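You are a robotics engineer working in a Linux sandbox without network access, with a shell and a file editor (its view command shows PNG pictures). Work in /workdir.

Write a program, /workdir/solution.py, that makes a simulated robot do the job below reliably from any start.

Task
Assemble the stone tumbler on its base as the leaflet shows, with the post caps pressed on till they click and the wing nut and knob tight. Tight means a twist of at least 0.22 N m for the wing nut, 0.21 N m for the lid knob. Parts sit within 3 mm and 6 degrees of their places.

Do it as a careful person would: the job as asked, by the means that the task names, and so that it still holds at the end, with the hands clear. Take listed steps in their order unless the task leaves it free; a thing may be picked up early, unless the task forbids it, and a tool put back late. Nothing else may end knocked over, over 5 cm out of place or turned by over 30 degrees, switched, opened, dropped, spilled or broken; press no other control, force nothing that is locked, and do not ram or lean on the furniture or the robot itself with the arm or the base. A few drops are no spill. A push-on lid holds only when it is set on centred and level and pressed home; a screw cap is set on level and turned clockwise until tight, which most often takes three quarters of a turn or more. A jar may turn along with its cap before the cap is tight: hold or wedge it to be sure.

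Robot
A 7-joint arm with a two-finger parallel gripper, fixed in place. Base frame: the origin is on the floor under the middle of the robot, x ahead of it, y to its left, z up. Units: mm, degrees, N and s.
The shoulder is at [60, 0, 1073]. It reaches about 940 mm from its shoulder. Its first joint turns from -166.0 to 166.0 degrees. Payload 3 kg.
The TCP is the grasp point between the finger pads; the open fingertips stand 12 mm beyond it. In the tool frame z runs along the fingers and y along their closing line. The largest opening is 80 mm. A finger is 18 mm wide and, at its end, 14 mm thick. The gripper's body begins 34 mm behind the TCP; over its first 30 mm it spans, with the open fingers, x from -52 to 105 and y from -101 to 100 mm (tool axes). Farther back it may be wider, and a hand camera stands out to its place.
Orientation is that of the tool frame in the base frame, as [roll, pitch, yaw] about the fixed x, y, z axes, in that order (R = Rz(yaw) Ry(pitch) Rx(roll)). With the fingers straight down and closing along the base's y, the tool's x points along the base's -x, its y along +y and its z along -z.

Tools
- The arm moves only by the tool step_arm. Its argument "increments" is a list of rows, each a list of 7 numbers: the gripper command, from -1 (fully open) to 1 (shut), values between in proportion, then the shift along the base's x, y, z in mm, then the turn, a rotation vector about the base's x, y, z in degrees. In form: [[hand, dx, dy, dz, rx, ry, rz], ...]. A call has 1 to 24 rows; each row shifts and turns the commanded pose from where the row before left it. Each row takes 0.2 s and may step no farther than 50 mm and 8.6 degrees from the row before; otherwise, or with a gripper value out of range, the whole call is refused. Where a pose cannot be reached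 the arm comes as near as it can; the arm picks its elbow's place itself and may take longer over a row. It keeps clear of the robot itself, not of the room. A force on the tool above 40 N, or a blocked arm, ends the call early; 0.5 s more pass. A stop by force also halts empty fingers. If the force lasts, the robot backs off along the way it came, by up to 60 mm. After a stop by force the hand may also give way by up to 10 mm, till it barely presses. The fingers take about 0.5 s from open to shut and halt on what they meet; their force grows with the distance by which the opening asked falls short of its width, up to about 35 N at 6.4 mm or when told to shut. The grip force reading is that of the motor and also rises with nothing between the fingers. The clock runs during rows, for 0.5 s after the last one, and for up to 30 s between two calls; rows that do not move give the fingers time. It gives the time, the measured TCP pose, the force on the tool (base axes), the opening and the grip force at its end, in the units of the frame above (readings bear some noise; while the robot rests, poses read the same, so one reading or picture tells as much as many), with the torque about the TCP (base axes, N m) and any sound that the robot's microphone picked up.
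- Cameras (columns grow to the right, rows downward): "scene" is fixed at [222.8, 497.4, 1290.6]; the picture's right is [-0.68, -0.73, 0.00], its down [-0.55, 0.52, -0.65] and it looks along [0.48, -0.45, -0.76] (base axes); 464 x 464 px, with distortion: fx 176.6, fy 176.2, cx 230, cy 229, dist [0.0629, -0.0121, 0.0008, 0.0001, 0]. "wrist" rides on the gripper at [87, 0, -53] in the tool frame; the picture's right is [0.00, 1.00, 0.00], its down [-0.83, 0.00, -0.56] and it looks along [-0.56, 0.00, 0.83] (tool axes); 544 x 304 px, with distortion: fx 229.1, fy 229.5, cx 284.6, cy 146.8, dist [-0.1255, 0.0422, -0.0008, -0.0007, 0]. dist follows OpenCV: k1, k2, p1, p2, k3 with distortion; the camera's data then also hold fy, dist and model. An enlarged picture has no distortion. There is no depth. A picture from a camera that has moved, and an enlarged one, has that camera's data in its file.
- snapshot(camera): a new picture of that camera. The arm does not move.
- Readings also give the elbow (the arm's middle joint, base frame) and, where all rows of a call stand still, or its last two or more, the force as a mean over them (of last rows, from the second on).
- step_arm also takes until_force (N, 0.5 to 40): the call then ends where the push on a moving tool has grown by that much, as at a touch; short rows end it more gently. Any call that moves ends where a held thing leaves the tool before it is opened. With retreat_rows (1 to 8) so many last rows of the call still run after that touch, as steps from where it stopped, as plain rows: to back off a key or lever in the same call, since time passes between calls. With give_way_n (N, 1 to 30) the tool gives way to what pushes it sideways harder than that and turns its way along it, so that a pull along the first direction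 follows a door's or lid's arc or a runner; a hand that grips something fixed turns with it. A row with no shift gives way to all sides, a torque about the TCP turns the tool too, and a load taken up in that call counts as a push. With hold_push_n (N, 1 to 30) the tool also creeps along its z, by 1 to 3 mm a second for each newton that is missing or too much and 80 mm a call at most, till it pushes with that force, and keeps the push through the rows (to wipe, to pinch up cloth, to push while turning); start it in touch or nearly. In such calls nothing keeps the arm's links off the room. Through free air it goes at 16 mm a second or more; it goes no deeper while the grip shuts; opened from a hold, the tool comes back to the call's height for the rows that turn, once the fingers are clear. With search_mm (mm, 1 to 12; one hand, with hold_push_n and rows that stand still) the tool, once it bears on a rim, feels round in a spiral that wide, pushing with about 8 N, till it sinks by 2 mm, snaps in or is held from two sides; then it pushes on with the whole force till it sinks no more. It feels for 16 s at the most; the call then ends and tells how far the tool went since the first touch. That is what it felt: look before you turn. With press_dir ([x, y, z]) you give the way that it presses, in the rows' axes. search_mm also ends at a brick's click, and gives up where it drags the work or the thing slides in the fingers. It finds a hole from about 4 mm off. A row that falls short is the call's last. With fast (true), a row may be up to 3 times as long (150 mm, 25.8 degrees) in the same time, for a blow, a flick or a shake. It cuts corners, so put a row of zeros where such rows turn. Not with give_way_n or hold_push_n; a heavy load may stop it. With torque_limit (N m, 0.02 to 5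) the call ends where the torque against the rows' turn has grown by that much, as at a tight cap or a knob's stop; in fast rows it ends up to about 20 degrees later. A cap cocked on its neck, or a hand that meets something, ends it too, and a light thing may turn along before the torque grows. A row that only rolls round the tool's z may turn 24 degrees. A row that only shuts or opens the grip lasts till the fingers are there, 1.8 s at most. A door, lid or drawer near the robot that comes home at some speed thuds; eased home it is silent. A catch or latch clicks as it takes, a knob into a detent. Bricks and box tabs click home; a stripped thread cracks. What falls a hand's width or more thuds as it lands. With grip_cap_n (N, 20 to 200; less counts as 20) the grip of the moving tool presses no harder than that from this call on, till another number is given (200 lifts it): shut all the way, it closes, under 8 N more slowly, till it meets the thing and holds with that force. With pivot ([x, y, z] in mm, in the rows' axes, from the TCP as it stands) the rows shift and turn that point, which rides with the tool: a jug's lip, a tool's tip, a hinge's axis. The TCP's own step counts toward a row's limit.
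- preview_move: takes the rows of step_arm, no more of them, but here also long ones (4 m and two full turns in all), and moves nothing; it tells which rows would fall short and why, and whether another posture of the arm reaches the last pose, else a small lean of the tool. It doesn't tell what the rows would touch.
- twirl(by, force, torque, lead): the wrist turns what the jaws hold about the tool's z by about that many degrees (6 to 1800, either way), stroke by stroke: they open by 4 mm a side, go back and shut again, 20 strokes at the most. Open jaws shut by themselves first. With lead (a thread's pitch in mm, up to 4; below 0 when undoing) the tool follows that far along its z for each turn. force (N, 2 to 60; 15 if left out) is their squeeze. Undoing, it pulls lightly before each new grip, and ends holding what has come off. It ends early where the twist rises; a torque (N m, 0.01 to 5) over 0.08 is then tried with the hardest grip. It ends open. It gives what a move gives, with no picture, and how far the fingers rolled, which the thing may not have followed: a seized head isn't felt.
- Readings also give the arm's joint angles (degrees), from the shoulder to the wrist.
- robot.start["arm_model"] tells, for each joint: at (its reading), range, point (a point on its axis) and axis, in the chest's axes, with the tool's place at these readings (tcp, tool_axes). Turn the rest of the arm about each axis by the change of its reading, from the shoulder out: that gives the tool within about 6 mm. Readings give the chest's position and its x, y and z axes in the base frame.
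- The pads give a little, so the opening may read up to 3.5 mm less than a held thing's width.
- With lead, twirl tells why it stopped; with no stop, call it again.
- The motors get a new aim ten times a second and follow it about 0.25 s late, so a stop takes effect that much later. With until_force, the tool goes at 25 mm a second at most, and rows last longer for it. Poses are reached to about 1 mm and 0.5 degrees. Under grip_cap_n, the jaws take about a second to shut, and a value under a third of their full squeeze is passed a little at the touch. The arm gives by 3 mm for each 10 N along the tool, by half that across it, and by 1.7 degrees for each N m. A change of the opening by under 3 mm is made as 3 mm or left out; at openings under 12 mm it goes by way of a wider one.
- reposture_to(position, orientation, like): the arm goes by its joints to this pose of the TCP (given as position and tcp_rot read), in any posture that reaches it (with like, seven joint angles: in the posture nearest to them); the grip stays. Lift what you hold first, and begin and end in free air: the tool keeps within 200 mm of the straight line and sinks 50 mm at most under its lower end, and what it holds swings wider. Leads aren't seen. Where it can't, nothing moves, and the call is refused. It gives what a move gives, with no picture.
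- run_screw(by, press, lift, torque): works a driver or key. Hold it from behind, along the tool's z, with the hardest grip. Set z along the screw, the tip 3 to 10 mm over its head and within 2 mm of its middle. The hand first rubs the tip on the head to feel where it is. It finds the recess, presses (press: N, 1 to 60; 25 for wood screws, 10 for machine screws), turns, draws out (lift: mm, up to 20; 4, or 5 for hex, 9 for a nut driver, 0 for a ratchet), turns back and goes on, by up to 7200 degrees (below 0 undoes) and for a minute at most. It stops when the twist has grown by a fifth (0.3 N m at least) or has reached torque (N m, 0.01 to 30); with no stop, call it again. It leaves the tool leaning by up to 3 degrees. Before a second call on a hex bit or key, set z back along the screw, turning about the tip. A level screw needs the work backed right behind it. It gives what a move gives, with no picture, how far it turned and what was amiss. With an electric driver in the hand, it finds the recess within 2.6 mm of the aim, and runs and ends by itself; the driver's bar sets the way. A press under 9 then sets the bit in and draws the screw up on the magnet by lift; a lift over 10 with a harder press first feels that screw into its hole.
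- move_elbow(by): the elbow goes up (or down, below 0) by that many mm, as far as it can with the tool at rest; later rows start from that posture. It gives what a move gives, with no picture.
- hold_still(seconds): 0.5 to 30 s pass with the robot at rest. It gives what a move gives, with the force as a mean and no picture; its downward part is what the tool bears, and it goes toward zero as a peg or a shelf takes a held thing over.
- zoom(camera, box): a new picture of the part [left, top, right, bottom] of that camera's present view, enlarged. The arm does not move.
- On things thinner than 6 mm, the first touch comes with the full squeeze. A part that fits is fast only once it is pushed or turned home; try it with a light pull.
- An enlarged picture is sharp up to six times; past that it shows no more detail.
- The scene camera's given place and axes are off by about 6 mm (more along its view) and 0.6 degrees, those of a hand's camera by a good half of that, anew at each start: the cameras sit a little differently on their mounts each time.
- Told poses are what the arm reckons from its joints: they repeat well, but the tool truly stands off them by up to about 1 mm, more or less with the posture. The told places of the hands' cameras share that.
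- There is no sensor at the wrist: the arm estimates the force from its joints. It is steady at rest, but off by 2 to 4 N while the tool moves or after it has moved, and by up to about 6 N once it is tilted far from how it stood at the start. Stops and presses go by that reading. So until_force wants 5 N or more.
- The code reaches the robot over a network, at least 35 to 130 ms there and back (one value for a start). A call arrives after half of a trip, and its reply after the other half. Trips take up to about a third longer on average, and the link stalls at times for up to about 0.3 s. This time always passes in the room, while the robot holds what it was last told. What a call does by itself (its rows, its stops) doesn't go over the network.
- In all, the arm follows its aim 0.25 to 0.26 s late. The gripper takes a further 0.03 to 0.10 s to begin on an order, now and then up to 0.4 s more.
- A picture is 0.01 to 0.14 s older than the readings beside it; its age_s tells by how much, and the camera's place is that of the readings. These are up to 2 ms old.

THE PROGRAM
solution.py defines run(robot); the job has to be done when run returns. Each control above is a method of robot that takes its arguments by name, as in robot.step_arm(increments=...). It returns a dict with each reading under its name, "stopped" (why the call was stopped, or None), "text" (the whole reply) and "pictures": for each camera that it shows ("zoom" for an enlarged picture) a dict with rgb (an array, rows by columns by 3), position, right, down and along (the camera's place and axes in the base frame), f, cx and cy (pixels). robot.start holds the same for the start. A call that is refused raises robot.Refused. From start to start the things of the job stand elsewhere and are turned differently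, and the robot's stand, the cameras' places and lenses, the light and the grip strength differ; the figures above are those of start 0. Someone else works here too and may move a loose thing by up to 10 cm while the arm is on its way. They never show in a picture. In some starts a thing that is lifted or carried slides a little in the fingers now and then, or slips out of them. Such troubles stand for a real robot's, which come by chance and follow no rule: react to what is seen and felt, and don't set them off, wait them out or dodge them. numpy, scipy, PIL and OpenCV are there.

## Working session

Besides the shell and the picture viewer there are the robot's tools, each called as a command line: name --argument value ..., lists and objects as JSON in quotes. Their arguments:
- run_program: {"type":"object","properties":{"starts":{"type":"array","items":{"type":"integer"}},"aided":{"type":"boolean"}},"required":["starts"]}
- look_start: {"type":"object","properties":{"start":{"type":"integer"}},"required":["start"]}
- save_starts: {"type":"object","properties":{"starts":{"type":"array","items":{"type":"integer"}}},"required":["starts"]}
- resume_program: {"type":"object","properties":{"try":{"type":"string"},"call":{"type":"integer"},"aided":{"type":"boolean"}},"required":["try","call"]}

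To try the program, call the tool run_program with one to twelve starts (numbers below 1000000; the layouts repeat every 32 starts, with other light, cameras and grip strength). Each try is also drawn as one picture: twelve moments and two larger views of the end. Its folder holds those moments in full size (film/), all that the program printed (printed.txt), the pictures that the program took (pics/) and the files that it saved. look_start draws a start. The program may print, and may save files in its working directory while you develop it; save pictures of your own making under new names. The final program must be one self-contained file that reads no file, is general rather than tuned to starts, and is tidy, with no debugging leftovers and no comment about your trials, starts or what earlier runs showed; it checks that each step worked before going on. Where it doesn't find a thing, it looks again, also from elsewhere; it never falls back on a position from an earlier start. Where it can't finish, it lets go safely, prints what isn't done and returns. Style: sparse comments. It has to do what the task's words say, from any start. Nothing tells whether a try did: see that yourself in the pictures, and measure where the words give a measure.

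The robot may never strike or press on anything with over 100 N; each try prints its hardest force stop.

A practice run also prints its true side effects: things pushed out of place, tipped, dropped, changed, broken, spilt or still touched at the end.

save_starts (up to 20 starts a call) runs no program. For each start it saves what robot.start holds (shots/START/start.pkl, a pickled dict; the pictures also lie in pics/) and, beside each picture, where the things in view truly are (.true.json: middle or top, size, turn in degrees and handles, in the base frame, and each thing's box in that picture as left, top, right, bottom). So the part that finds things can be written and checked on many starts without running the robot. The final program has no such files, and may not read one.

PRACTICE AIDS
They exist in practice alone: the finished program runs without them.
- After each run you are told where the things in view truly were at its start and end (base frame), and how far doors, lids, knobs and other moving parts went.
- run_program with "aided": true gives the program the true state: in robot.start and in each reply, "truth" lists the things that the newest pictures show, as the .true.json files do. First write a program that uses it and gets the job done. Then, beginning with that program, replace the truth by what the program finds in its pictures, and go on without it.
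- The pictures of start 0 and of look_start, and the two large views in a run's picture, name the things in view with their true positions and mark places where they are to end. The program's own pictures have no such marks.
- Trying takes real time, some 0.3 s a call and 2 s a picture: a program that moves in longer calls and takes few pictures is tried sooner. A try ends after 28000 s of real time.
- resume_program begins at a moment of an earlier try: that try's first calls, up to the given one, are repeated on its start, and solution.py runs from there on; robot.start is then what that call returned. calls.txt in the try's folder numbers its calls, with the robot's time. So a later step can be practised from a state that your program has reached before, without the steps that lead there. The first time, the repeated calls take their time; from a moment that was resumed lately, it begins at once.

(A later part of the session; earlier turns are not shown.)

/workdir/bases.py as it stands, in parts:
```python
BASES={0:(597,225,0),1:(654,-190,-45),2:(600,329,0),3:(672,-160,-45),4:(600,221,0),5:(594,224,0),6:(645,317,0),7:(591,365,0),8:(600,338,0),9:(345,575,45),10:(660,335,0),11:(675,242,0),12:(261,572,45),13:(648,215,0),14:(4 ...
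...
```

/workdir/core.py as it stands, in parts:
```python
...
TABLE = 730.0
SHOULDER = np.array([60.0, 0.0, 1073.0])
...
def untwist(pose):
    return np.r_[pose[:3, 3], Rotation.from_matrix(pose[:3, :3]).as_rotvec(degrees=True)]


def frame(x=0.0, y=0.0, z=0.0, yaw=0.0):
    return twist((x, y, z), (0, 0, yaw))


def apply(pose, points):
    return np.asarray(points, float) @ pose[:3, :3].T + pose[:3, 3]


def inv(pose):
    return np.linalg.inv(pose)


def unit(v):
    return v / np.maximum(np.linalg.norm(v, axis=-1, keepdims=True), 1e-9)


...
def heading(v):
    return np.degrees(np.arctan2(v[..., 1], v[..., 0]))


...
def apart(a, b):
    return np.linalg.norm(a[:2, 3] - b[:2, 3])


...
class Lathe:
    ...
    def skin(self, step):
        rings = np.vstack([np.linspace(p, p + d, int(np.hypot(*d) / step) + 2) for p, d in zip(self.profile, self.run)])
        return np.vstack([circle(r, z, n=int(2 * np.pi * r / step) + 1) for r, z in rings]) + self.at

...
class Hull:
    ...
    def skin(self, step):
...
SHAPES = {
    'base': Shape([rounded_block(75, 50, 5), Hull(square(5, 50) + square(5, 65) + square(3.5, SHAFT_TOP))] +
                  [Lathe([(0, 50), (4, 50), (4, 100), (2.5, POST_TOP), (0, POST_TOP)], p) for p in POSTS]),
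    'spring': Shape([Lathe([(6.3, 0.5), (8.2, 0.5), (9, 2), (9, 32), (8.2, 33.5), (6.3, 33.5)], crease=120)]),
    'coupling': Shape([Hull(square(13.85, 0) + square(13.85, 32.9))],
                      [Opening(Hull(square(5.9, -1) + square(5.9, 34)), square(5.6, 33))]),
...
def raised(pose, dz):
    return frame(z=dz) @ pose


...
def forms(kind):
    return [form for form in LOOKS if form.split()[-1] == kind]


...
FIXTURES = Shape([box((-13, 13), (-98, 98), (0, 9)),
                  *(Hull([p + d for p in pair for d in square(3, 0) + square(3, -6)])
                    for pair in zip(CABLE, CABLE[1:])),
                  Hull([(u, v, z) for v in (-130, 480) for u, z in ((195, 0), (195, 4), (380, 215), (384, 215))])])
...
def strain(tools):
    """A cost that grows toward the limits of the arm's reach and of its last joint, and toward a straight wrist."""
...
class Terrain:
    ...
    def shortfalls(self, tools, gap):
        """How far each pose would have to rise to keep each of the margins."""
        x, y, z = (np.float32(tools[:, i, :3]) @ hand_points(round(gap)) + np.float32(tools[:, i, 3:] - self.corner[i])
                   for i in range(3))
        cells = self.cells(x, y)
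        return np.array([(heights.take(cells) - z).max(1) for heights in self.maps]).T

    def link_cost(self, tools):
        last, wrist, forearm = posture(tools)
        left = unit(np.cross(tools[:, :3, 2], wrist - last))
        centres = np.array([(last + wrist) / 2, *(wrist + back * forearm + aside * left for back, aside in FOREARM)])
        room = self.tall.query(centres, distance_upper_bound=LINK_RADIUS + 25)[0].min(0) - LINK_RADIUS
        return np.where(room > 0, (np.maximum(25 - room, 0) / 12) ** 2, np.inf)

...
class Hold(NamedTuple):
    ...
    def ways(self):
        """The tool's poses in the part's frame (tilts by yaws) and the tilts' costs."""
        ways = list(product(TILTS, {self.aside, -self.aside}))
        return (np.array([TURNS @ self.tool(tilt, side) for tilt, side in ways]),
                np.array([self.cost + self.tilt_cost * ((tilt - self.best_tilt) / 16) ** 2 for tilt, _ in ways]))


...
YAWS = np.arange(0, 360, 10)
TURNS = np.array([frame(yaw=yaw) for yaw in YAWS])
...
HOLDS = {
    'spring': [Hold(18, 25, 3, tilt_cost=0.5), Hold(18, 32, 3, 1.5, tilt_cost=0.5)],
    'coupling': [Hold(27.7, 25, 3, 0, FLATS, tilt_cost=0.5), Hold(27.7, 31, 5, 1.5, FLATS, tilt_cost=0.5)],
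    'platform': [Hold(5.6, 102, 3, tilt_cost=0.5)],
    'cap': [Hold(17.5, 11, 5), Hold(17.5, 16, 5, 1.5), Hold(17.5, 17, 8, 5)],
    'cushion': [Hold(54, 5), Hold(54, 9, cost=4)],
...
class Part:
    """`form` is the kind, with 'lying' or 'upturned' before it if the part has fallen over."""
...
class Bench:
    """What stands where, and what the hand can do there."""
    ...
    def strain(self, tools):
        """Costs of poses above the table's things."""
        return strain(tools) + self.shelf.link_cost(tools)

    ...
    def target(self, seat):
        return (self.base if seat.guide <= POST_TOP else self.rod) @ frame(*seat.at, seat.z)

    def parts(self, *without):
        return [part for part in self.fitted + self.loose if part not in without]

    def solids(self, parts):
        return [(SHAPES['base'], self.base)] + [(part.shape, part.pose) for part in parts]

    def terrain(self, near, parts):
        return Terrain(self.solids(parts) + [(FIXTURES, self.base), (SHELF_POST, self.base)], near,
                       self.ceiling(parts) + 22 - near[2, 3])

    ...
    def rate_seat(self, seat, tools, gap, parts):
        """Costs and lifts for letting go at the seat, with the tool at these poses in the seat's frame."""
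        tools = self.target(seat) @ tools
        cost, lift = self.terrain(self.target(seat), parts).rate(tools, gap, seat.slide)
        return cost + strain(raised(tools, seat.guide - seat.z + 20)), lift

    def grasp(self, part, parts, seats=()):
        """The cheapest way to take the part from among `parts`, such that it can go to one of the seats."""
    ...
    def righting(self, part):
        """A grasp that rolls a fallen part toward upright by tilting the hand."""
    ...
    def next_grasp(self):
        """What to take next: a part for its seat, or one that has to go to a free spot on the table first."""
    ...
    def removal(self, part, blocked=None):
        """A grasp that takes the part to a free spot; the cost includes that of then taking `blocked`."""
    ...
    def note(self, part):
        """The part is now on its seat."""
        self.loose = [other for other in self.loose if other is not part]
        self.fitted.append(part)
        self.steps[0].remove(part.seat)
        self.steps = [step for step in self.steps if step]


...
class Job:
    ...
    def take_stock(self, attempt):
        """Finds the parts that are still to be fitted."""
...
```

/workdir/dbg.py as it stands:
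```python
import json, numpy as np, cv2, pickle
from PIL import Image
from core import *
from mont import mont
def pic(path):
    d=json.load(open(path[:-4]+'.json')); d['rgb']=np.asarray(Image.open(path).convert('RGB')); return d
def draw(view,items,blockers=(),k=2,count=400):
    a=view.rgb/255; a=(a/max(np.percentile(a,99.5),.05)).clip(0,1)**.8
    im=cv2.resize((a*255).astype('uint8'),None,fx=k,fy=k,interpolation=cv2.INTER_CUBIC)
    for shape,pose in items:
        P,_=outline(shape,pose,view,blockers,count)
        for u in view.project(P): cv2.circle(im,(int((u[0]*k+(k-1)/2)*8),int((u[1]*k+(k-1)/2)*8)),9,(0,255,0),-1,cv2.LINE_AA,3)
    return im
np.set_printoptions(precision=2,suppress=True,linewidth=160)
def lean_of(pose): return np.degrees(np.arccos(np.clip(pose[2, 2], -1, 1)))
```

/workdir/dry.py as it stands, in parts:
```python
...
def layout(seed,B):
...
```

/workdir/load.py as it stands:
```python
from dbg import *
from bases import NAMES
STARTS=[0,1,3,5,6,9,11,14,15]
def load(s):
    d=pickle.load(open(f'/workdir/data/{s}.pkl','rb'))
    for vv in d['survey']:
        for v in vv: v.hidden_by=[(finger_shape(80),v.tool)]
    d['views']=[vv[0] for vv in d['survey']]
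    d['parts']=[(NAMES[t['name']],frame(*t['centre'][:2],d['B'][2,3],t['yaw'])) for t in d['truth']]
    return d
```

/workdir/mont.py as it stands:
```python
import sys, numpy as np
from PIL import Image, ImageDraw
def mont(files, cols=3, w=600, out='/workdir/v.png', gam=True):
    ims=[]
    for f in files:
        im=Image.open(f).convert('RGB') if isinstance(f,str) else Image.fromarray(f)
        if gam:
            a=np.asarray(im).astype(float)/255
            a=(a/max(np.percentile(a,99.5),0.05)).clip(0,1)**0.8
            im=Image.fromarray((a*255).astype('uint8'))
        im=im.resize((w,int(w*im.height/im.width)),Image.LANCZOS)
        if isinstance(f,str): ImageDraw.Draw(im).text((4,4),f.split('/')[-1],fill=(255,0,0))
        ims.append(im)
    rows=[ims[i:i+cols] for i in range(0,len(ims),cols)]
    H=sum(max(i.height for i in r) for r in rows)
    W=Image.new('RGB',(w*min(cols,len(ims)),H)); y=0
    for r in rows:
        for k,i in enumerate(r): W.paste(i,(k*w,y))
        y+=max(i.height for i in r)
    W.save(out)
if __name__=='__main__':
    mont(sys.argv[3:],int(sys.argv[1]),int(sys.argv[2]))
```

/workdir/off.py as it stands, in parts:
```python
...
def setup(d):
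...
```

```bash
cd /workdir; cat off.py t46.py devrun.py dry.py build.sh; ls runs/064_start20 | head; cat runs/064_start20/printed.txt; tail -60 runs/064_start20/calls.txt | cut -c1-200
```

```text
from dbg import *
import core, glob, os
core.log=lambda *a:None; core.keep=lambda *a:None
def setup(d):
    w0=pic(d+'/pics/000_wrist.png'); st=pickle.load(open('shots/0/start.pkl','rb'))
    T0=twist(st['position'],Rotation.from_euler('xyz',st['tcp_rot'],degrees=True).as_rotvec(degrees=True)); br=inv(T0)@View(st['pictures']['wrist']).told
    def view(n,mount=np.eye(4),gap=80):
        f=glob.glob(f'{d}/pics/{n:03d}_*.png')[0]; v=View(pic(f),mount); v.tool=v.told@inv(br); v.gap=gap; v.hidden_by=[(finger_shape(gap),v.tool)]; return v
    zs=[int(os.path.basename(f)[:3]) for f in sorted(glob.glob(d+'/pics/*_zoom.png'))]; ws=[int(os.path.basename(f)[:3]) for f in sorted(glob.glob(d+'/pics/*_wrist.png'))]
    zs=[n for n in zs if n>ws[1]][:8]; first=view(ws[1]); B=facing(likely_places('base',[first],frame(*first.tool[:2,3],730),(150,150),1)[0][0])
    mount,off,B=calibrate([view(n) for n in zs[:6]],B,[view(zs[6],gap=30),view(zs[7],gap=55)])
    return B,(lambda n,gap=80:view(n,mount,gap)),ws[2:]
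from off import *
B,view,ws=setup('runs/064_start20'); print(untwist(B))
S=[ws[i:i+8] for i in range(0,len(ws),8)]
for s in S[2:]:
    V=[view(n) for n in s]; out=[]
    for form in forms('spring'):
        for k,(P,s0) in enumerate(likely_places(form,V,B@TABLE_MIDDLE,TABLE_REACH,7)):
            p,sc,col=identify(form,P,V,[(SHAPES['base'],B)]); uv=apply(inv(B),p[:3,3])[:2]
            if abs(uv[0]-130)<50 and abs(uv[1]-130)<70: out.append(f'{form} #{k} {uv.round()} s0 {s0:.2f} sc {sc:.2f} col {col:.2f} => {sc*col**.5:.2f}')
    print(s[0],*out,sep=' | ')
for ns,uv in (((283,285,288),(135,140)),((331,333,336),(135,140)),((370,372,375),(137,138))):
    V=[view(n) for n in ns]
    for form in forms('spring'):
        p,s=attitude(form,B@frame(*uv),V,[]); print(ns,form,apply(inv(B),p[:3,3]).round(),round(s,2),[round(float(best_match(SHAPES[form],around(p,2.4,.6,span(9,3)),[v],[],.6)[1]),2) for v in V])
import core, pickle, time, copy, traceback
from dbg import *
TRACE=[]; KEPT=[]; LAST={}; TIME={}; SH=dict(SHAPES,rod=ROD_TIP)
def fmt(x):
    if isinstance(x,(float,np.floating)): return f'{x:.2f}'
    if isinstance(x,core.Seat): return f'{x.kind}@{np.round(x.at)}'+('' if x.guide else ' TABLE')
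    return str(x)
F=[None]
def log(*a): F[0].write(' '.join(map(fmt,a))+'\n'); F[0].flush()
KIND={id(s):k for k,s in SHAPES.items()}
def keep(tag,kind,pose,view,blockers):
    v=copy.copy(view); v.__dict__.pop('tones',None); v.__dict__.pop('clear',None); v.hidden_by=[]
    KEPT.append(dict(tag=tag,kind=kind,pose=pose,view=v,gap=LAST['gap'],blockers=[(KIND.get(id(s)),p) for s,p in blockers],truth=LAST.get('truth')))
    log('   #',len(KEPT)-1,[(t['centre'],t.get('tilt')) for t in LAST.get('truth') or [] if NAMES.get(t['name'])==kind and np.hypot(*(t['centre'][:2]-pose[:2,3]))<20] or '')
    cv2.imwrite(f'd{len(KEPT)-1:03d}_{tag}_{kind}.jpg',draw(view,[(SH[kind],pose)],blockers)[...,::-1])
from bases import NAMES
class Spy:
    def __init__(s,r): s._r=r; s.start=r.start; s.Refused=r.Refused; s.n=0
    def __getattr__(s,k):
        def f(**kw):
            t0=time.time(); r=getattr(s._r,k)(**kw); s.n+=1; T=TIME.setdefault(k,[0,0]); T[0]+=1; T[1]+=round(time.time()-t0,1)
            if 'finger_gap' in r: LAST['gap']=r['finger_gap']
            if 'joint angles' in r: TRACE.append((s.n,k,r['t'],r['joint angles'],r['position']))
            if r.get('pictures'): LAST['truth']=r.get('truth')
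            if r.get('stopped') and 'as was asked' not in r['stopped'] or r.get('heard') or any(x.startswith('out of reach') for x in r): log('   !',s.n,k,r.get('stopped'),r.get('heard',''),r.get('position'),r.get('joint angles'),[x for x in r if x.startswith('out of')])
            return r
        return f
def run(robot,main=None):
    F[0]=open('log.txt','w'); core.log=log; core.keep=keep; KEPT.clear(); TRACE.clear(); t=time.time()
    core.print=lambda *a:(log('PRINT',*a),print(*a) if not str(a[0]).startswith('cal') else 0)
    try: (main or core.run)(Spy(robot))
    except Exception: log(traceback.format_exc()); print(traceback.format_exc()[-600:])
    finally: pickle.dump(TRACE,open('trace.pkl','wb')); pickle.dump(KEPT,open('kept.pkl','wb')); log('real',round(time.time()-t),TIME); TIME.clear()
"""kinematic dry run of the whole Job"""
import os; os.environ['OMP_NUM_THREADS']=os.environ['OPENBLAS_NUM_THREADS']='1'
import core, pickle, sys, time, types
from core import *
cv2.setNumThreads(1); np.set_printoptions(precision=1,suppress=True,linewidth=200)
START=pickle.load(open('shots/0/start.pkl','rb'))
core.log=lambda *a:None; core.keep=lambda *a:None
def where():
    f=sys._getframe(); out=[]
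    while f:
        if isinstance(f.f_locals.get('self'),Job) and f.f_code.co_name not in('assemble','advance','travel'): out.append(f.f_code.co_name)
        f=f.f_back
    return '<'.join(out[:2])
class Fake:
    class Refused(Exception): pass
    def __init__(s):
        s.start=START; s.L=Linkage(START); s.q=np.array(START['joint angles']); s.cmd=s.L.place(s.q)[0]; s.gap=80; s.width=0; s.events=[]; s.job=None; s.rooms={}; s.rows=0; s.stretch={}
        s.start={**START,**s.reply()}
    def reply(s,**k):
        P=s.L.place(s.q)[0]
        return {'position':P[:3,3].tolist(),'tcp_rot':Rotation.from_matrix(P[:3,:3]).as_euler('xyz',degrees=True).tolist(),'finger_gap':s.gap,'joint angles':s.q.tolist(),'ft_force':[0,0,0],'moment':[0,0,0],'gripper_force':0,'stopped':None,'t':s.rows*.2,**k}
    def step_arm(s,increments,**o):
        assert len(increments)<=24
        Q=[]; P=[]; extra={}
        for r in increments:
            s.rows+=1; s.gap=max(40*(1-r[0]),s.width if r[0]==1 else 0)
            if not any(r[1:]): continue
            c=twist(turn=r[4:])@s.cmd; c[:3,3]=s.cmd[:3,3]+r[1:4]; s.cmd=c
            for _ in range(4):
                s.q=s.L.step(s.q,c); e=untwist(inv(s.L.place(s.q)[0])@c)
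                if np.abs(e).max()<.2: break
            Q.append(s.q); P.append(c)
            if np.linalg.norm(e[:3])>3 or np.linalg.norm(e[3:])>2:
                s.events.append(f'OUT {where()} r{np.linalg.norm(c[:2,3]-SHOULDER[:2]):.0f} z{c[2,3]:.0f} q{s.q.round()}'); s.cmd=s.L.place(s.q)[0]; extra={'out of reach':1}; break
        if Q and s.job.bench:
            j=s.job; key=(len(j.bench.fitted),len(j.bench.loose),id(j.load),j.load and 0)
            if getattr(s,'key',None)!=key:
                s.key=key; keep=j.bench.loose; j.bench.loose=[p for p in keep if not(j.load and p is j.load.part)]; s.room=j.bench.room(); j.bench.loose=keep
            balls=np.vstack([s.L.foresee(q,[p])[1] for q,p in list(zip(Q,P))[::2]]); w=where()
            s.rooms[w]=min(s.rooms.get(w,99),s.room(balls))
        if Q:
            w=where(); s.stretch[w]=max(s.stretch.get(w,0),max(np.linalg.norm(s.L.place(q)[1][5]-SHOULDER) for q in Q))
        return s.reply(**extra)
    def reposture_to(s,position,orientation,like):
        c=twist(position,Rotation.from_euler('xyz',orientation,degrees=True).as_rotvec(degrees=True)); q=np.array(like,float)
        for _ in range(10): q=s.L.step(q,c)
        s.q=q; s.cmd=s.L.place(q)[0]; return s.reply()
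    def twirl(s,**k): return s.reply(stopped='torque asked',**{'fingers rolled':0})
    def move_elbow(s,by): return s.reply()
class V:
    def __init__(s,arm): s.tool=arm.pose; s.pose=arm.camera(); s.eye=s.pose[:3,3]
class F:
    def __init__(s,shape,pose,*a,**k): s.pose=pose; s.quality=1
Arm.snapshot=lambda s:V(s); Arm.zoom=lambda s,p:V(s)
core.Fit=F; core.best_match=lambda sh,poses,*a,**k:(poses[len(poses)//2],1.0); core.identify=lambda k,p,*a:(p,1.,1.)
class Dry(Job):
    def guess_base(s,p): return [s.B]
    def take_stock(s,a):
        first=not s.bench.loose
        s.bench.loose=s.bench.loose or [Part(k,p) for k,p in s.parts]; s.survey(np.zeros(2))
    def sight_load(s,slide): return s.load.seen
    def take(s,g):
        s.robot.width=g.hold.width; p=g.part
        if not g.seat.guide or g.cost>10: s.notes.append(f"{p.kind} r{np.linalg.norm(p.pose[:2,3]-SHOULDER[:2]):.0f} c{g.cost:.0f}{'->T' if not g.seat.guide else ''}")
        Job.take(s,g)
    def press_home(s): return True
    def sight_nut(s,nut):
        s.strokes+=1; s.robot.width=17; nut.pose[2,3]=s.B[2,3]+NUT_SEAT
        if s.strokes>s.nstrokes: nut.fast=True; raise Done
    def tighten_nut(s,nut):
        s.strokes=0
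        try: Job.tighten_nut(s,nut)
        except Done: s.robot.width=0
class Done(Exception): pass
def dry(B,parts,nstrokes=5):
    R=Fake(); j=R.job=Dry(R); j.B=B; j.parts=parts; j.notes=[]; j.nstrokes=nstrokes
    core.likely_places=lambda *a:[(B,1)]; core.calibrate=lambda v,b,f:(np.eye(4),np.eye(4),B)
    core.print=lambda t:R.events.append(t[9:60]) if 'stopped on its way' not in t else 0
    j.assemble()
    if j.bench:
        with suppress(Trouble): j.travel(j.hub())
    ev={}
    for e in R.events: ev.setdefault(e.split(' q[')[0],[e,0])[1]+=1
    return dict(ok=not j.undone(),events=[f'{e} x{n}' for e,n in ev.values()],notes=j.notes,rooms={k:round(v) for k,v in R.rooms.items() if v<5},stretch={k:round(v) for k,v in R.stretch.items() if v>706},t=round(R.rows*.2))
RAD=dict(spring=9.5,coupling=19,platform=85,cap=9,cushion=27,bowl=74,spacer=14,nut=21,lid=75,washer=12,knob=16)
def stand(u,v,yaw=0): return frame(*SHOULDER[:2],730,yaw)@frame(u,v)
def layout(seed,B):
    r=np.random.default_rng(seed)
    for _ in range(50):
      parts=[]
      for k in['bowl','lid','platform','cushion','coupling','nut','knob','spacer','washer']+['spring']*4+['cap']*4:
        for _ in range(500):
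            lo,hi={'bowl':((20,130),(118,335)),'lid':((-150,180),(-75,370)),'platform':((25,-300),(105,-165))}.get(k,((-235+RAD[k],-355+RAD[k]),(185,200)))
            p=r.uniform(lo,hi); P=B@frame(*p,0,r.uniform(0,360)); rr=np.linalg.norm(P[:2,3]-SHOULDER[:2])
            db=min(np.linalg.norm(np.maximum(np.abs(p)-75,0)),np.linalg.norm(np.maximum(np.abs(p)-(13,98),0)))-RAD[k]
            dc=np.linalg.norm(np.vstack([np.linspace(a,b,20) for a,b in zip(CABLE,CABLE[1:])])[:,:2]-p,axis=1).min()-RAD[k]
            if db>(-3 if k=='bowl' else 13) and dc>8 and 275<rr<(890 if RAD[k]>50 else 810) and all(apart(P,q)>RAD[k]+RAD[kk]+(14 if 'bowl' in(k,kk) else 20) for kk,q in parts): parts.append((k,P)); break
        else: break
      else: return parts
def parse(text):
    import re
    from bases import NAMES
    return [(NAMES[m[0]],frame(float(m[1]),float(m[2]),730,float(m[3]))) for m in re.findall(r'(\w+ \w+) middle \[(\S+), (\S+), \S+\], turned (\S+)',text)]
def one(a):
    u,v,seed=a; B=stand(u,v,[0,-45,45][seed%3]*(seed%3<2 or v/u<.6)); parts=layout(seed,B); t=time.time()
    if not parts: return f'{a} no layout'
    r=dry(B,parts); return f"{a} r{np.hypot(u,v):.0f} {time.time()-t:.0f}s "+' '.join(f'{k}={v}' for k,v in r.items() if v or k=='ok')
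if __name__=='__main__':
    from multiprocessing import Pool
    with Pool(int(sys.argv[1])) as p:
        for s in p.imap_unordered(one,eval(sys.argv[2])): print(s,flush=True)
cd /workdir; cat p1_geom.py p2_vision.py p3_arm.py $(ls p[4-9]_*.py 2>/dev/null) > core.py
grep -v '#DBG' core.py > final.py
echo 'log = keep = lambda *a: None' >> core.py
calls.txt
film
film.png
pics
printed.txt
solution.py
Setback: the arm stopped on its way: stopped in row 7: the held thing left the tool; the commanded pose is now the measured one.
Setback: the spring slipped out of the fingers.
Setback: no spring is to be had.
Setback: no spring is to be had.
Setback: the arm stopped on its way: stopped in row 6: the held thing left the tool; the commanded pose is now the measured one.
Setback: no spring is to be had.
Setback: no spring is to be had.
Setback: no spring is to be had.
Not done: fit the spring; fit the platform; fit the cap; fit the cap; fit the cap; fit the cap; fit the cushion; fit the bowl; fit the spacer; fit the nut; fit the lid; fit the washer; fit the knob.
358 799.8 s snapshot
359 801.0 s step_arm
360 802.6 s reposture_to
361 803.9 s reposture_to
362 806.3 s step_arm
363 806.4 s snapshot
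364 811.8 s step_arm
365 813.2 s step_arm
366 813.2 s snapshot
367 815.8 s step_arm
368 815.9 s snapshot
369 818.7 s step_arm
370 818.8 s snapshot
371 821.4 s step_arm
372 821.4 s snapshot
373 834.4 s step_arm
374 839.8 s step_arm
375 841.6 s step_arm
376 841.7 s snapshot
377 844.3 s step_arm
378 844.3 s snapshot
379 846.9 s step_arm
380 847.0 s snapshot
381 849.6 s step_arm
382 849.6 s snapshot
383 855.1 s step_arm
384 856.4 s step_arm
385 856.5 s snapshot
386 859.1 s step_arm
387 859.2 s snapshot
388 862.0 s step_arm
389 862.1 s snapshot
390 864.7 s step_arm
391 864.8 s snapshot
392 887.5 s step_arm
393 889.9 s step_arm
394 889.9 s zoom
395 894.7 s step_arm
396 894.8 s zoom
397 900.3 s step_arm
398 901.9 s step_arm
399 901.9 s zoom
400 910.7 s step_arm
401 915.2 s step_arm
402 915.3 s zoom
403 919.9 s step_arm
404 920.0 s zoom
405 925.5 s step_arm
406 927.0 s step_arm
407 927.1 s zoom
408 936.7 s step_arm
409 941.8 s step_arm
410 941.9 s zoom
411 946.7 s step_arm
412 946.8 s zoom
413 952.3 s step_arm
414 953.6 s step_arm
415 953.7 s zoom
416 958.8 s step_arm
417 963.9 s step_arm
```

View /workdir/v.png

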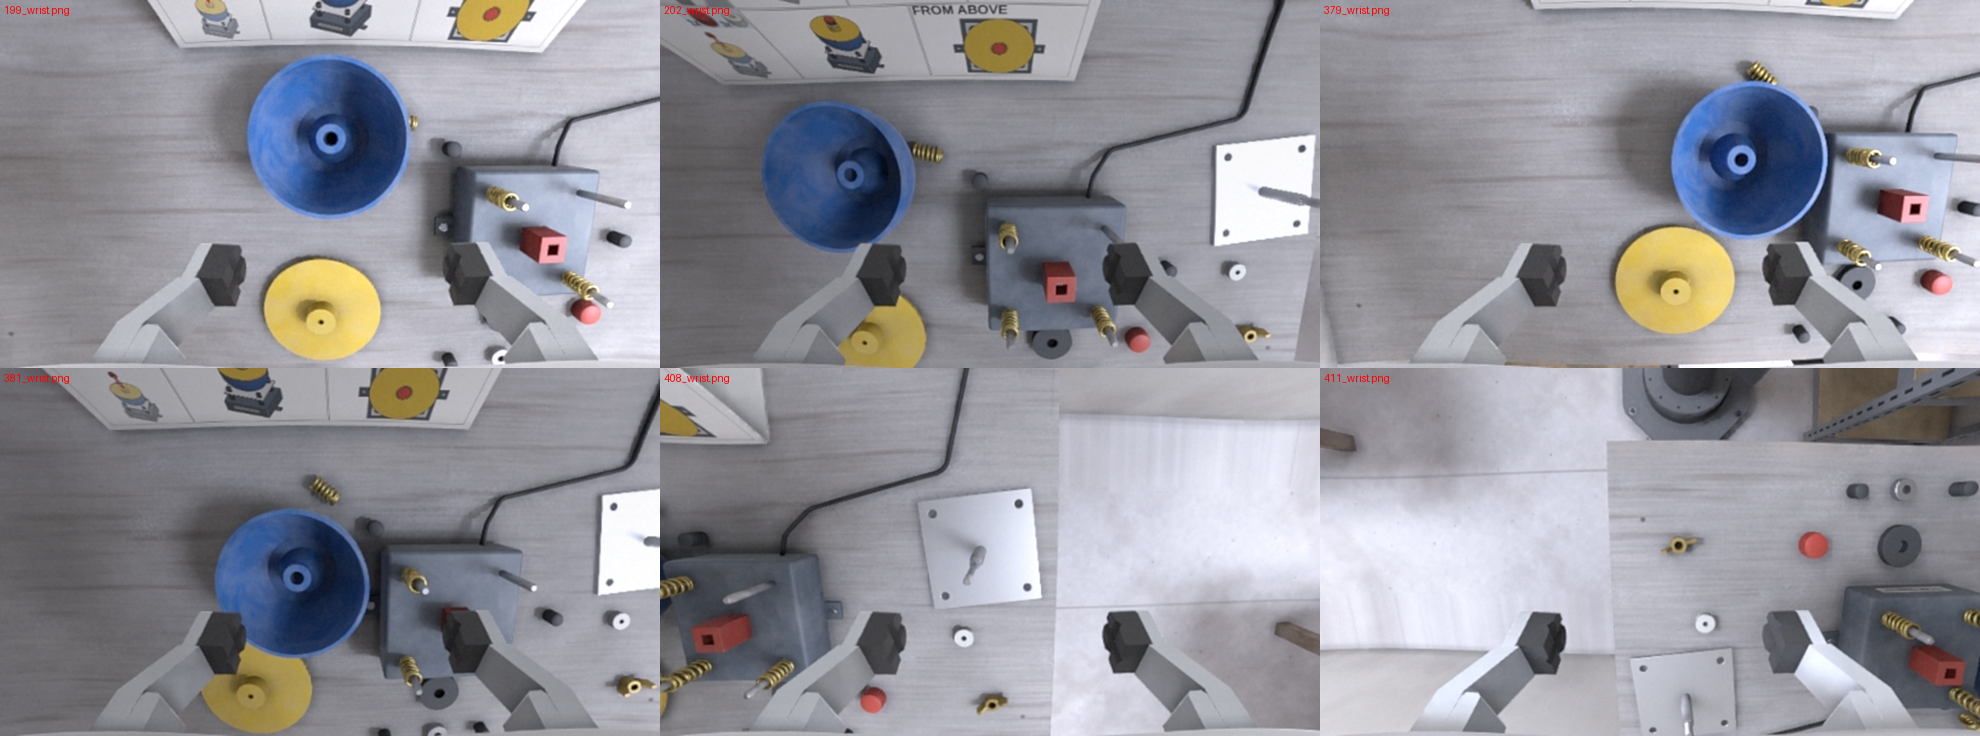

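```bash
cd /workdir; cat > t47.py <<'E'
from off import *
import time
B,view,ws=setup('runs/064_start20'); print(untwist(B))
S=[ws[i:i+8] for i in range(0,len(ws),8)]; print([s[0] for s in S])
class J(Job):
    def __init__(s): s.bench=Bench(B); s.mirages=[]; s.load=None; s.k=0
    def survey(s,shift): s.k+=1; return [view(n) for n in s.S[s.k-1]]
    def inspect(s,part): print('  inspect',part.form,apply(inv(B),part.pose[:3,3]).round()); return part if 'lying spring'==part.form and apart(part.pose,B@frame(137,139))<25 else None
j=J(); j.S=S; core.log=lambda *a:print(*a) if a[0]=='found' else 0
j.take_stock(0)
b=j.bench
print([(p.form,apply(inv(B),p.pose[:3,3]).round()[:2]) for p in b.loose])
pickle.dump((B,[(p.form,p.pose) for p in b.loose]),open('s20a.pkl','wb'))
seats=[s for s in b.steps[0] if s.at!=(50,-50)]
for s in seats:
    p=next(p for p in b.loose if p.kind==s.kind); p.seat=s; p.pose=b.target(s); b.note(p)
j.S=S[-2:]; j.k=0; t=time.time(); j.take_stock(5); print(time.time()-t)
print([(p.form,apply(inv(B),p.pose[:3,3]).round()[:2]) for p in b.loose])
pickle.dump((B,[(p.form,p.pose) for p in b.loose]),open('s20b.pkl','wb'))
sp=[p for p in b.loose if p.kind=='spring']
if sp:
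    sp=sp[0]; print('righting',b.righting(sp).cost,'grasp',b.grasp(sp,b.parts(sp)).cost,'removal',b.removal(sp).cost)
    for o in b.loose:
        if o is not sp: print(o.form, b.grasp(sp,b.parts(sp,o)).cost, b.grasp(o,b.parts(o)).cost)
E
python3 t47.py
```

```text
[263.12 581.22 730.44   0.     0.    44.88]
[31, 160, 199, 238, 263, 291, 312, 351, 379, 398, 421]
found cap [178.76 391.36  44.88] 0.8258849999840333
found cap [ 79.08 486.14  44.88] 0.8123520698306338
found lid [ 15.28 669.23  44.88] 0.8058170594004777
found knob [260.98 400.91  44.88] 0.7865581388350253
found spring [313.8  728.73  44.88] 0.7577654389561999
found cap [355.67 456.4   44.88] 0.7384462160833473
found spring [393.23 666.69  44.88] 0.7274940493816208
found bowl [182.81 814.91  44.88] 0.7097641230817547
found spring [231.9  444.28  44.88] 0.7094902814772922
found cushion [179.48 485.23  44.88] 0.6881042814228491
found coupling [117.18 534.68 108.65] 0.6472634873851255
found platform [514.97 438.62  50.71] 0.6068644164267483
found spacer [132.89 433.88  44.88] 0.5828050454622056
found spring [225.46 317.9   44.88] 0.5271906306171444
found cap [272.22 708.48  44.88] 0.5254101222760621
found nut [374.77 284.89 154.66] 0.4936159357469555
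found washer [420.92 376.72  44.88] 0.2982115933341658
[('cap', array([-194.,  -75.])), ('cap', array([-198.,   62.])), ('lid', array([-113.,  237.])), ('knob', array([-129., -126.])), ('spring', array([140.,  69.])), ('cap', array([ -22., -154.])), ('spring', array([153., -31.])), ('bowl', array([108., 222.])), ('spring', array([-119.,  -75.])), ('cushion', array([-127.,   -9.])), ('coupling', array([-136.,   70.])), ('platform', array([  78., -279.])), ('spacer', array([-196.,  -12.])), ('spring', array([-212., -160.])), ('cap', array([96., 84.])), ('nut', array([-130., -289.])), ('washer', array([ -32., -256.]))]
found cap [178.76 391.36  44.88] 0.852946264353542
found cap [ 79.08 486.14  44.88] 0.8360874609405543
found knob [260.98 400.91  44.88] 0.7942866922054173
found lid [ 15.28 669.23  44.88] 0.7396590782052248
found cushion [179.48 485.23  44.88] 0.7167715841988033
found platform [514.97 438.62  50.71] 0.6105693819270699
found spacer [132.89 433.88  44.88] 0.5967649625238873
found bowl [174.69 733.78  44.88] 0.5705874104242838
found nut [374.77 284.89 154.66] 0.5068959084360526
  inspect lying washer [217. 222.   0.]
  inspect lying spring [138. 139.   0.]
found lying spring [262.27 776.93  95.  ] 0.4158273423845018
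  inspect lying washer [210.  56.   0.]
found cap [272.22 708.48  44.88] 0.3680963144944588
  inspect lying washer [209.  38.   0.]
found cap [355.67 456.4   44.88] 0.33416767604377906
found washer [420.92 376.72  44.88] 0.3264217840179871
16.16022515296936
[('cap', array([-194.,  -75.])), ('cap', array([-198.,   62.])), ('knob', array([-129., -126.])), ('lid', array([-113.,  237.])), ('cushion', array([-127.,   -9.])), ('platform', array([  78., -279.])), ('spacer', array([-196.,  -12.])), ('bowl', array([ 45., 170.])), ('nut', array([-130., -289.])), ('lying spring', array([138., 139.])), ('cap', array([96., 84.])), ('cap', array([ -22., -154.])), ('washer', array([ -32., -256.]))]
righting inf grasp inf removal inf
cap inf 0.3283414125020005
cap inf 0.1406350379132521
knob inf 0.15226363468910872
lid inf 7.964458833758703e-05
cushion inf 0.1598951318197854
platform inf 1.1503307574927262e-08
spacer inf 0.17083483469596125
bowl inf 0.003130573114108991
nut inf 0.3263913256286336
cap inf inf
cap inf 7.55950849092665e-08
washer inf 0.04700793998628175
```

```bash
cd /workdir; cat t30.py | head -60; cat > t48.py <<'E'
from dbg import *
import core
core.log=lambda *a:None
B,parts=pickle.load(open('s20b.pkl','rb'))
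b=Bench(B); b.loose=[Part(f,p) for f,p in parts]
for s in [s for s in b.steps[0] if s.at!=(50,-50)]:
    p=Part(s.kind,b.target(s)); p.seat=s; b.note(p)
sp=[p for p in b.loose if p.kind=='spring'][0]
for name,parts in (('all',b.parts(sp)),('nobowl',[p for p in b.parts(sp) if p.kind!='bowl']),('none',b.fitted)):
    T=b.terrain(sp.pose,parts); print(name,b.grasp(sp,parts).cost)
    for h in HOLDS[sp.form][:1]+HOLDS[sp.form][2:3]:
        tools,own=h.ways()
        for yi in np.flatnonzero(np.isin(YAWS,h.yaws)):
            t=sp.pose@tools[:,yi]
            print(' ',h.width,YAWS[yi],'strain',strain(t).round(0),'up',strain(raised(t,T.rise)).round(0),'link',T.link_cost(t).round(0),'short',T.shortfalls(t,h.opening)[:,0].round(0))
print(T.rise)
E
python3 t48.py
```

```text
from load import *
import time,sys
from multiprocessing import Pool
D=[load(s) for s in STARTS]
def case(seed):
    r=np.random.default_rng(seed); d=D[seed%len(D)]; B=d['B']; b=Bench(B); b.loose=[Part(k,p) for k,p in d['parts']]
    kind=r.choice(['spring']*5+['cap']*4+['coupling','nut']); 
    target=[p for p in b.loose if p.kind==kind]; target=target[r.integers(len(target))]; b.loose.remove(target)
    while kind not in [s.kind for s in b.steps[0]]:
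        for s in list(b.steps[0]):
            p=next(p for p in b.loose if p.kind==s.kind); p.pose=b.target(s); p.seat=s; b.note(p)
    form=r.choice([f for f in forms(kind) if f!=kind])
    for _ in range(200):
        pose=frame(*r.normal(0,35,2))@frame(*target.pose[:3,3],r.uniform(0,360)); pts=apply(pose,SHAPES[form].skin(2.5))
        oth=np.vstack([apply(q,s.skin(2.5)) for s,q in b.solids(b.parts())+[(FIXTURES,B)]])
        if KDTree(oth[oth[:,2]<TABLE+35][:,:2]).query(pts[:,:2])[0].min()>1.5 and np.abs((inv(B)@pose)[:2,3]).max()>76: break
    f=Part(form,pose); b.loose.append(f); out=[]; t=time.time()
    desc=f"{seed} L{STARTS[seed%len(D)]} {form}{apply(inv(B),pose[:3,3])[:2].round()} yaw{heading((inv(B)@pose)[:2,0]):.0f} r{np.linalg.norm(pose[:2,3]-SHOULDER[:2]):.0f}"
    try:
        for n in range(9):
            g=b.next_grasp(); p=g.part
            out.append(f"{'RIGHT' if g.seat.tilt is not None else 'fit' if g.seat.guide else 'move'} {p.form} c{g.cost:.0f}")
            if g.seat.tilt is not None: break
            if not g.seat.guide:
                turns=TURNS; c=b.rate_seat(g.seat,turns@g.tool,g.hold.opening,b.parts(p))[0]; p.pose=b.target(g.seat)@turns[c.argmin()]
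            else: p.pose=b.target(g.seat)
            p.moves+=1; p.seat=g.seat; g.seat.guide and b.note(p)
        else: out.append('LOOP')
    except Trouble as e: out.append(f'FAIL {e}')
    return f"{desc} {time.time()-t:.0f}s "+'; '.join(out)
if __name__=='__main__':
    with Pool() as P: R=P.map(case,range(int(sys.argv[1]),int(sys.argv[2])),1)
    print('\n'.join(x for x in R if ';' in x or 'FAIL' in x)); print(len(R),sum('FAIL' in x or 'LOOP' in x for x in R))
all inf
  18 0 strain [ 0.  0.  1.  3. inf inf inf inf inf inf inf] up [ 0.  0.  0.  2. inf inf inf inf inf inf inf] link [0. 0. 0. 0. 0. 0. 0. 0. 0. 0. 0.] short [90. 73. 73. 72. 71. 71. 72. 73. 73. 73. 73.]
  18 180 strain [inf inf inf inf inf inf inf inf inf inf  2.] up [inf inf inf inf inf inf inf inf inf inf  1.] link [0. 0. 0. 0. 0. 0. 0. 0. 0. 0. 0.] short [73. 73. 72. 71. 71. 72. 73. 73. 73. 73. 73.]
  33.5 90 strain [inf inf inf inf inf inf inf  3.  3.  3.  3.] up [inf inf inf inf inf  3.  2.  2.  1.  1.  1.] link [0. 0. 0. 0. 0. 0. 0. 0. 0. 0. 0.] short [49. 27. 11. 18. 27. 29. 47. 53. 57. 58. 60.]
  33.5 270 strain [ 3.  3. inf inf inf inf inf inf inf inf inf] up [ 1.  2.  2.  3. inf inf inf inf inf inf inf] link [0. 0. 0. 0. 0. 0. 0. 0. 0. 0. 0.] short [58. 57. 47. 29. 27. 18.  1. -0.  6. 11. 20.]
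nobowl inf
  18 0 strain [ 0.  0.  1.  3. inf inf inf inf inf inf inf] up [ 0.  0.  0.  2. inf inf inf inf inf inf inf] link [0. 0. 0. 0. 0. 0. 0. 0. 0. 0. 0.] short [90. 69. 50. 19. -7. -2.  3.  8. 14. 22. 28.]
  18 180 strain [inf inf inf inf inf inf inf inf inf inf  2.] up [inf inf inf inf inf inf inf inf inf inf  1.] link [0. 0. 0. 0. 0. 0. 0. 0. 0. 0. 0.] short [34. 11.  3. -2. -7. -6. -5. -4. -4. -4. 16.]
  33.5 90 strain [inf inf inf inf inf inf inf  3.  3.  3.  3.] up [inf inf inf inf inf  3.  2.  2.  1.  1.  1.] link [0. 0. 0. 0. 0. 0. 0. 0. 0. 0. 0.] short [49. 27.  5.  1.  2.  3.  4.  5.  6.  6.  5.]
  33.5 270 strain [ 3.  3. inf inf inf inf inf inf inf inf inf] up [ 1.  2.  2.  3. inf inf inf inf inf inf inf] link [0. 0. 0. 0. 0. 0. 0. 0. 0. 0. 0.] short [ 5.  5.  4.  3.  2.  1.  1. -0.  6. 11. 20.]
none inf
  18 0 strain [ 0.  0.  1.  3. inf inf inf inf inf inf inf] up [ 0.  0.  0.  1. inf inf inf inf inf inf inf] link [0. 0. 0. 0. 0. 0. 0. 0. 0. 0. 0.] short [90. 69. 50. 19. -7. -2.  3.  8. 14. 22. 28.]
  18 180 strain [inf inf inf inf inf inf inf inf inf inf  2.] up [inf inf inf inf inf inf inf inf inf inf  1.] link [0. 0. 0. 0. 0. 0. 0. 0. 0. 0. 0.] short [34. 11.  3. -2. -7. -6. -5. -4. -4. -4. 16.]
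  33.5 90 strain [inf inf inf inf inf inf inf  3.  3.  3.  3.] up [inf inf inf inf inf  3.  2.  2.  1.  1.  1.] link [0. 0. 0. 0. 0. 0. 0. 0. 0. 0. 0.] short [49. 27.  5.  1.  2.  3.  4.  5.  6.  6.  5.]
  33.5 270 strain [ 3.  3. inf inf inf inf inf inf inf inf inf] up [ 2.  2.  2.  3. inf inf inf inf inf inf inf] link [0. 0. 0. 0. 0. 0. 0. 0. 0. 0. 0.] short [ 5.  5.  4.  3.  2.  1.  1. -0.  6. 11. 20.]
125.0
```

```bash
cd /workdir; for d in runs/*/; do if [ -f $d/log.txt ]; then n=$(grep -c '^GRASP' $d/log.txt); s=$(grep -c 'left the tool\|slipped out' $d/log.txt); echo "$d grasps $n slips $s"; fi; done | awk '$3>0'; for d in runs/*/; do if [ -f $d/log.txt ]; then awk -v d=$d '/^GRASP/{g=$2} /left the tool/ && !/PRINT/{print d, g, $0}' $d/log.txt | sed 's/; the commanded pose is now the measured one//' | cut -c1-190; fi; done; grep -l 'left the tool\|slipped' runs/*/printed.txt
```

```text
runs/027_start5/ grasps 14 slips 2
runs/031_start13/ grasps 8 slips 2
runs/031_start5/ grasps 18 slips 0
runs/033_start13/ grasps 20 slips 3
runs/036_start13/ grasps 24 slips 0
runs/037_start0/ grasps 11 slips 4
runs/041_start9/ grasps 8 slips 0
runs/042_start14/ grasps 21 slips 2
runs/043_start15/ grasps 21 slips 2
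runs/047_start1/ grasps 12 slips 0
runs/049_start1/ grasps 9 slips 2
runs/050_start47/ grasps 6 slips 4
runs/051_start47/ grasps 18 slips 0
runs/052_start35/ grasps 20 slips 2
runs/058_start39/ grasps 21 slips 0
runs/027_start5/ coupling    ! 52 step_arm stopped in row 5: the held thing left the tool  [775.1, 211.1, 857.4] []
runs/031_start13/ platform    ! 306 step_arm stopped in row 8: the held thing left the tool  [666.2, 505.9, 966.8] []
runs/033_start13/ spacer    ! 434 step_arm stopped in row 4: the held thing left the tool  [566.9, -92.2, 821.8] []
runs/033_start13/ nut    ! 661 step_arm stopped in row 1: the held thing left the tool pop [669.8, 273.8, 898.3] []
runs/037_start0/ spring    ! 92 step_arm stopped in row 4: the held thing left the tool  [459.7, 329.7, 844.9] []
runs/037_start0/ cap    ! 229 step_arm stopped in row 13: the held thing left the tool thud [529.6, 148.2, 977.2] []
runs/042_start14/ lid    ! 691 step_arm stopped in row 6: the held thing left the tool  [415.5, 586.8, 923.0] [92.7, 41.1, -42.0, 92.7, 31.4, 58.3, -59.9] []
runs/043_start15/ coupling    ! 65 step_arm stopped in row 4: the held thing left the tool  [561.4, 131.0, 854.0] [4.4, 16.6, 9.7, 133.8, -5.6, 29.9, -68.8] []
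runs/049_start1/ bowl    ! 165 step_arm stopped in row 6: the held thing left the tool  [766.9, -142.8, 954.9] [-150.4, -64.3, 122.1, 64.6, 11.6, 80.6, -79.0] []
runs/050_start47/ spring    ! 113 step_arm stopped in row 5: the held thing left the tool  [566.6, 34.2, 888.5] [-2.7, 10.5, 6.4, 135.8, -2.0, 33.9, -44.6] []
runs/050_start47/ spring    ! 185 step_arm stopped in row 7: the held thing left the tool  [821.4, 136.7, 905.1] [-23.5, 58.4, 50.6, 76.4, -53.9, 56.1, -143.9] []
runs/052_start35/ cap    ! 191 step_arm stopped in row 10: the held thing left the tool thud [685.6, -286.4, 978.0] [-51.5, 41.2, 35.3, 78.1, -15.6, 76.6, -135.3] []
runs/013_start0/printed.txt
runs/018_start0/printed.txt
runs/027_start5/printed.txt
runs/031_start13/printed.txt
runs/033_start13/printed.txt
runs/037_start0/printed.txt
runs/042_start14/printed.txt
runs/043_start15/printed.txt
runs/049_start1/printed.txt
runs/050_start47/printed.txt
runs/052_start35/printed.txt
runs/064_start19/printed.txt
runs/064_start20/printed.txt
```

```bash
cd /workdir; cat bases.py; cat load.py; cat dbg.py; cat rep.py; cat ed.py; ls shots | tr '\n' ' '
```

```text
BASES={0:(597,225,0),1:(654,-190,-45),2:(600,329,0),3:(672,-160,-45),4:(600,221,0),5:(594,224,0),6:(645,317,0),7:(591,365,0),8:(600,338,0),9:(345,575,45),10:(660,335,0),11:(675,242,0),12:(261,572,45),13:(648,215,0),14:(495,326,0),15:(705,116,0)}
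NAMES={'drive coupling':'coupling','coil spring':'spring','bowl platform':'platform','bowl cushion':'cushion','tumbler bowl':'bowl','steel spacer':'spacer','bowl lid':'lid','nylon washer':'washer','post cap':'cap','wing nut':'nut','lid knob':'knob'}
from dbg import *
from bases import NAMES
STARTS=[0,1,3,5,6,9,11,14,15]
def load(s):
    d=pickle.load(open(f'/workdir/data/{s}.pkl','rb'))
    for vv in d['survey']:
        for v in vv: v.hidden_by=[(finger_shape(80),v.tool)]
    d['views']=[vv[0] for vv in d['survey']]
    d['parts']=[(NAMES[t['name']],frame(*t['centre'][:2],d['B'][2,3],t['yaw'])) for t in d['truth']]
    return d
import json, numpy as np, cv2, pickle
from PIL import Image
from core import *
from mont import mont
def pic(path):
    d=json.load(open(path[:-4]+'.json')); d['rgb']=np.asarray(Image.open(path).convert('RGB')); return d
def draw(view,items,blockers=(),k=2,count=400):
    a=view.rgb/255; a=(a/max(np.percentile(a,99.5),.05)).clip(0,1)**.8
    im=cv2.resize((a*255).astype('uint8'),None,fx=k,fy=k,interpolation=cv2.INTER_CUBIC)
    for shape,pose in items:
        P,_=outline(shape,pose,view,blockers,count)
        for u in view.project(P): cv2.circle(im,(int((u[0]*k+(k-1)/2)*8),int((u[1]*k+(k-1)/2)*8)),9,(0,255,0),-1,cv2.LINE_AA,3)
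    return im
np.set_printoptions(precision=2,suppress=True,linewidth=160)
def lean_of(pose): return np.degrees(np.arccos(np.clip(pose[2, 2], -1, 1)))
import sys,re,glob,pickle
from core import *
d=sorted(glob.glob(f'runs/{sys.argv[1]}*'))[-1]; L=open(d+'/log.txt').read().split('\n')
print(' | '.join(re.sub(r'GRASP (\S+) (\S+) tilt (\d+)\S* \S+@(\[.*\])( TABLE)? (\d+).*',lambda m:f"{m[1]} c{float(m[2]):.0f} t{m[3]}{'->T' if m[5] else ''} @{m[6]}",l) for l in L if l.startswith('GRASP')))
bad=[f'{i}:{l[:150]}' for i,l in enumerate(L) if ('   !' in l and 'snap' not in l and 'torque asked' not in l) or l.startswith(('PRINT','Trace','real')) or 'search' in l]
print('\n'.join(bad[:25])); print('snaps',sum('   !' in l and 'snap' in l for l in L),'swings',[' '.join(l.split()[1:4]) for l in L if l.startswith('  swing')])
print('nut',[l.split()[1] for l in L if l.startswith('  nut')]); T=[l for l in L if l.startswith('    turn')]; print('\n'.join(T[-6:]))
print('slid',[l.split()[1] for l in L if l.startswith('  slid')]); print('seated',[l.split()[-1] for l in L if l.startswith('  seated')])
print('touch',[' '.join(l.split()[1:2]) for l in L if l.startswith('  touch')]); print([l for l in L if 'twirl' in l and '!' not in l])
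def sub(f,a,b):
    s=open(f).read(); assert s.count(a)==1,(f,a,s.count(a)); open(f,'w').write(s.replace(a,b))
def between(f,a,b,new):
    s=open(f).read(); assert s.count(a)==1,(f,a,s.count(a)); i=s.index(a); j=s.index(b,i) if b else len(s); open(f,'w').write(s[:i]+new+s[j:])
0 1 10 102 105 107 108 109 11 111 12 13 14 15 2 3 32 33 34 35 36 37 38 39 4 40 41 42 43 44 45 46 47 5 6 64 65 66 67 68 69 7 70 71 72 73 74 75 76 77 78 79 8 9 97 99 
```

```bash
cd /workdir; cat > t50.py <<'E'
"""planner Monte Carlo: a slipped part rolls off in a random direction till it stops or touches something"""
from dry import *
from bases import BASES
from multiprocessing import Pool
ALL=list(BASES.values())+[(263,581,45)]
def state(seed):
    r=np.random.default_rng(seed)
    x,y,yaw=ALL[seed%len(ALL)]; B=frame(x,y,730,yaw); b=Bench(B); parts=layout(seed,B)
    if not parts: return
    b.loose=[Part(k,p) for k,p in parts]
    kind=r.choice(['spring']*6+['cap']*5+['coupling','nut','knob'])
    target=[p for p in b.loose if p.kind==kind]; target=target[r.integers(len(target))]; b.loose.remove(target)
    def fit(s):
        p=next(p for p in b.loose if p.kind==s.kind); p.pose=b.target(s); p.seat=s; b.note(p)
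    while kind not in [s.kind for s in b.steps[0]]:
        for s in list(b.steps[0]): fit(s)
    step=list(b.steps[0]); step.remove(next(s for s in step if s.kind==kind))
    for s in step:
        if r.random()<.5: fit(s)
    if np.isinf(b.grasp(target,b.parts()).cost): return
    form=r.choice([f for f in forms(kind) if f!=kind])
    oth=np.vstack([apply(q,s.skin(2.5)) for s,q in b.solids(b.parts())+[(FIXTURES,B)]]); K=KDTree(oth[oth[:,2]<TABLE+22][:,:2])
    d=unit(r.normal(size=2)); far=r.exponential(55); yaw=r.uniform(0,360) if r.random()<.5 else heading(d)+90; pose=None
    for s in np.arange(0,far+1,1.5):
        p=frame(*target.pose[:2,3]+s*d,730,yaw)
        if K.query(apply(p,SHAPES[form].skin(2.5))[:,:2])[0].min()<2: break
        pose=p
    if pose is None: return
    u,v=apply(inv(B),pose[:3,3])[:2]
    if u<-240 or v<-360: return
    f=Part(form,pose); b.loose.append(f)
    return b,f,f"{seed} B{np.linalg.norm(B[:2,3]-SHOULDER[:2]):.0f} {form}({u:.0f},{v:.0f}) yaw{heading((inv(B)@pose)[:2,0]):.0f} r{np.linalg.norm(pose[:2,3]-SHOULDER[:2]):.0f}"
def case(seed):
    s=state(seed)
    if not s: return ''
    b,f,desc=s; out=[]; t=time.time()
    try:
        for n in range(12):
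            g=b.next_grasp(); p=g.part
            out.append(f"{'RIGHT' if g.seat.tilt is not None else 'fit' if g.seat.guide else 'move'} {p.form} c{g.cost:.0f}")
            if g.seat.tilt is not None: break
            if not g.seat.guide:
                c=b.rate_seat(g.seat,TURNS@g.tool,g.hold.opening,b.parts(p))[0]; p.pose=b.target(g.seat)@TURNS[c.argmin()]
            else: p.pose=b.target(g.seat)
            p.moves+=1; p.seat=g.seat; g.seat.guide and b.note(p)
        else: out.append('LOOP')
    except Trouble as e: out.append(f'FAIL {e} (alone {b.grasp(f,b.fitted).cost:.0f})')
    return f"{desc} {time.time()-t:.0f}s "+'; '.join(out)
if __name__=='__main__':
    with Pool(2) as P: R=[x for x in P.map(case,eval(sys.argv[1]),1) if x]
    print('\n'.join(x for x in R if x.count(';')>int(sys.argv[2]) or 'FAIL' in x)); print(len(R),sum('FAIL' in x or 'LOOP' in x for x in R),[int(x.split()[0]) for x in R if 'FAIL' in x or 'LOOP' in x])
E
time python3 t50.py "range(200)" 2
```

```text
16 B615 lying cap(-105,31) yaw-155 r539 0s FAIL no cap is to be had (alone inf)
35 B624 lying spring(175,-65) yaw45 r762 2s fit spring c1; fit spring c1; FAIL no spring is to be had (alone inf)
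41 B644 lying cap(-91,23) yaw-136 r587 2s fit cap c1; FAIL there is no room to grip the cap (alone inf)
75 B644 upturned cap(-55,-86) yaw177 r552 2s fit cap c1; fit cap c1; FAIL no cap is to be had (alone inf)
107 B579 lying spring(175,38) yaw45 r756 2s fit spring c1; fit spring c1; FAIL no spring is to be had (alone inf)
111 B642 upturned cap(133,49) yaw26 r783 2s fit cap c1; fit cap c6; FAIL no cap is to be had (alone inf)
114 B606 lying spring(-120,-131) yaw-17 r446 11s move lying spring c2; move lying spring c2; move lying spring c2; move platform c4; move platform c4; move platform c4; move coupling c4; move knob c4; move cushion c5; fit coupling c0; fit spring c1; FAIL no spring is to be had (alone 2)
127 B637 upturned cap(-86,39) yaw17 r590 1s FAIL there is no room to grip the cap (alone inf)
151 B655 upturned cap(-86,0) yaw170 r571 1s fit cap c1; fit cap c1; FAIL no cap is to be had (alone inf)
165 B606 upturned cap(86,-18) yaw-61 r678 3s fit cap c3; fit cap c2; fit cap c3; FAIL no cap is to be had (alone inf)
195 B637 lying spring(125,40) yaw120 r764 2s move cushion c7; move lying spring c4; move lying spring c2; RIGHT lying spring c0
175 10 [16, 35, 41, 75, 107, 111, 114, 127, 151, 165]
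real	1m27.505s
user	2m46.687s
sys	0m4.385s
```

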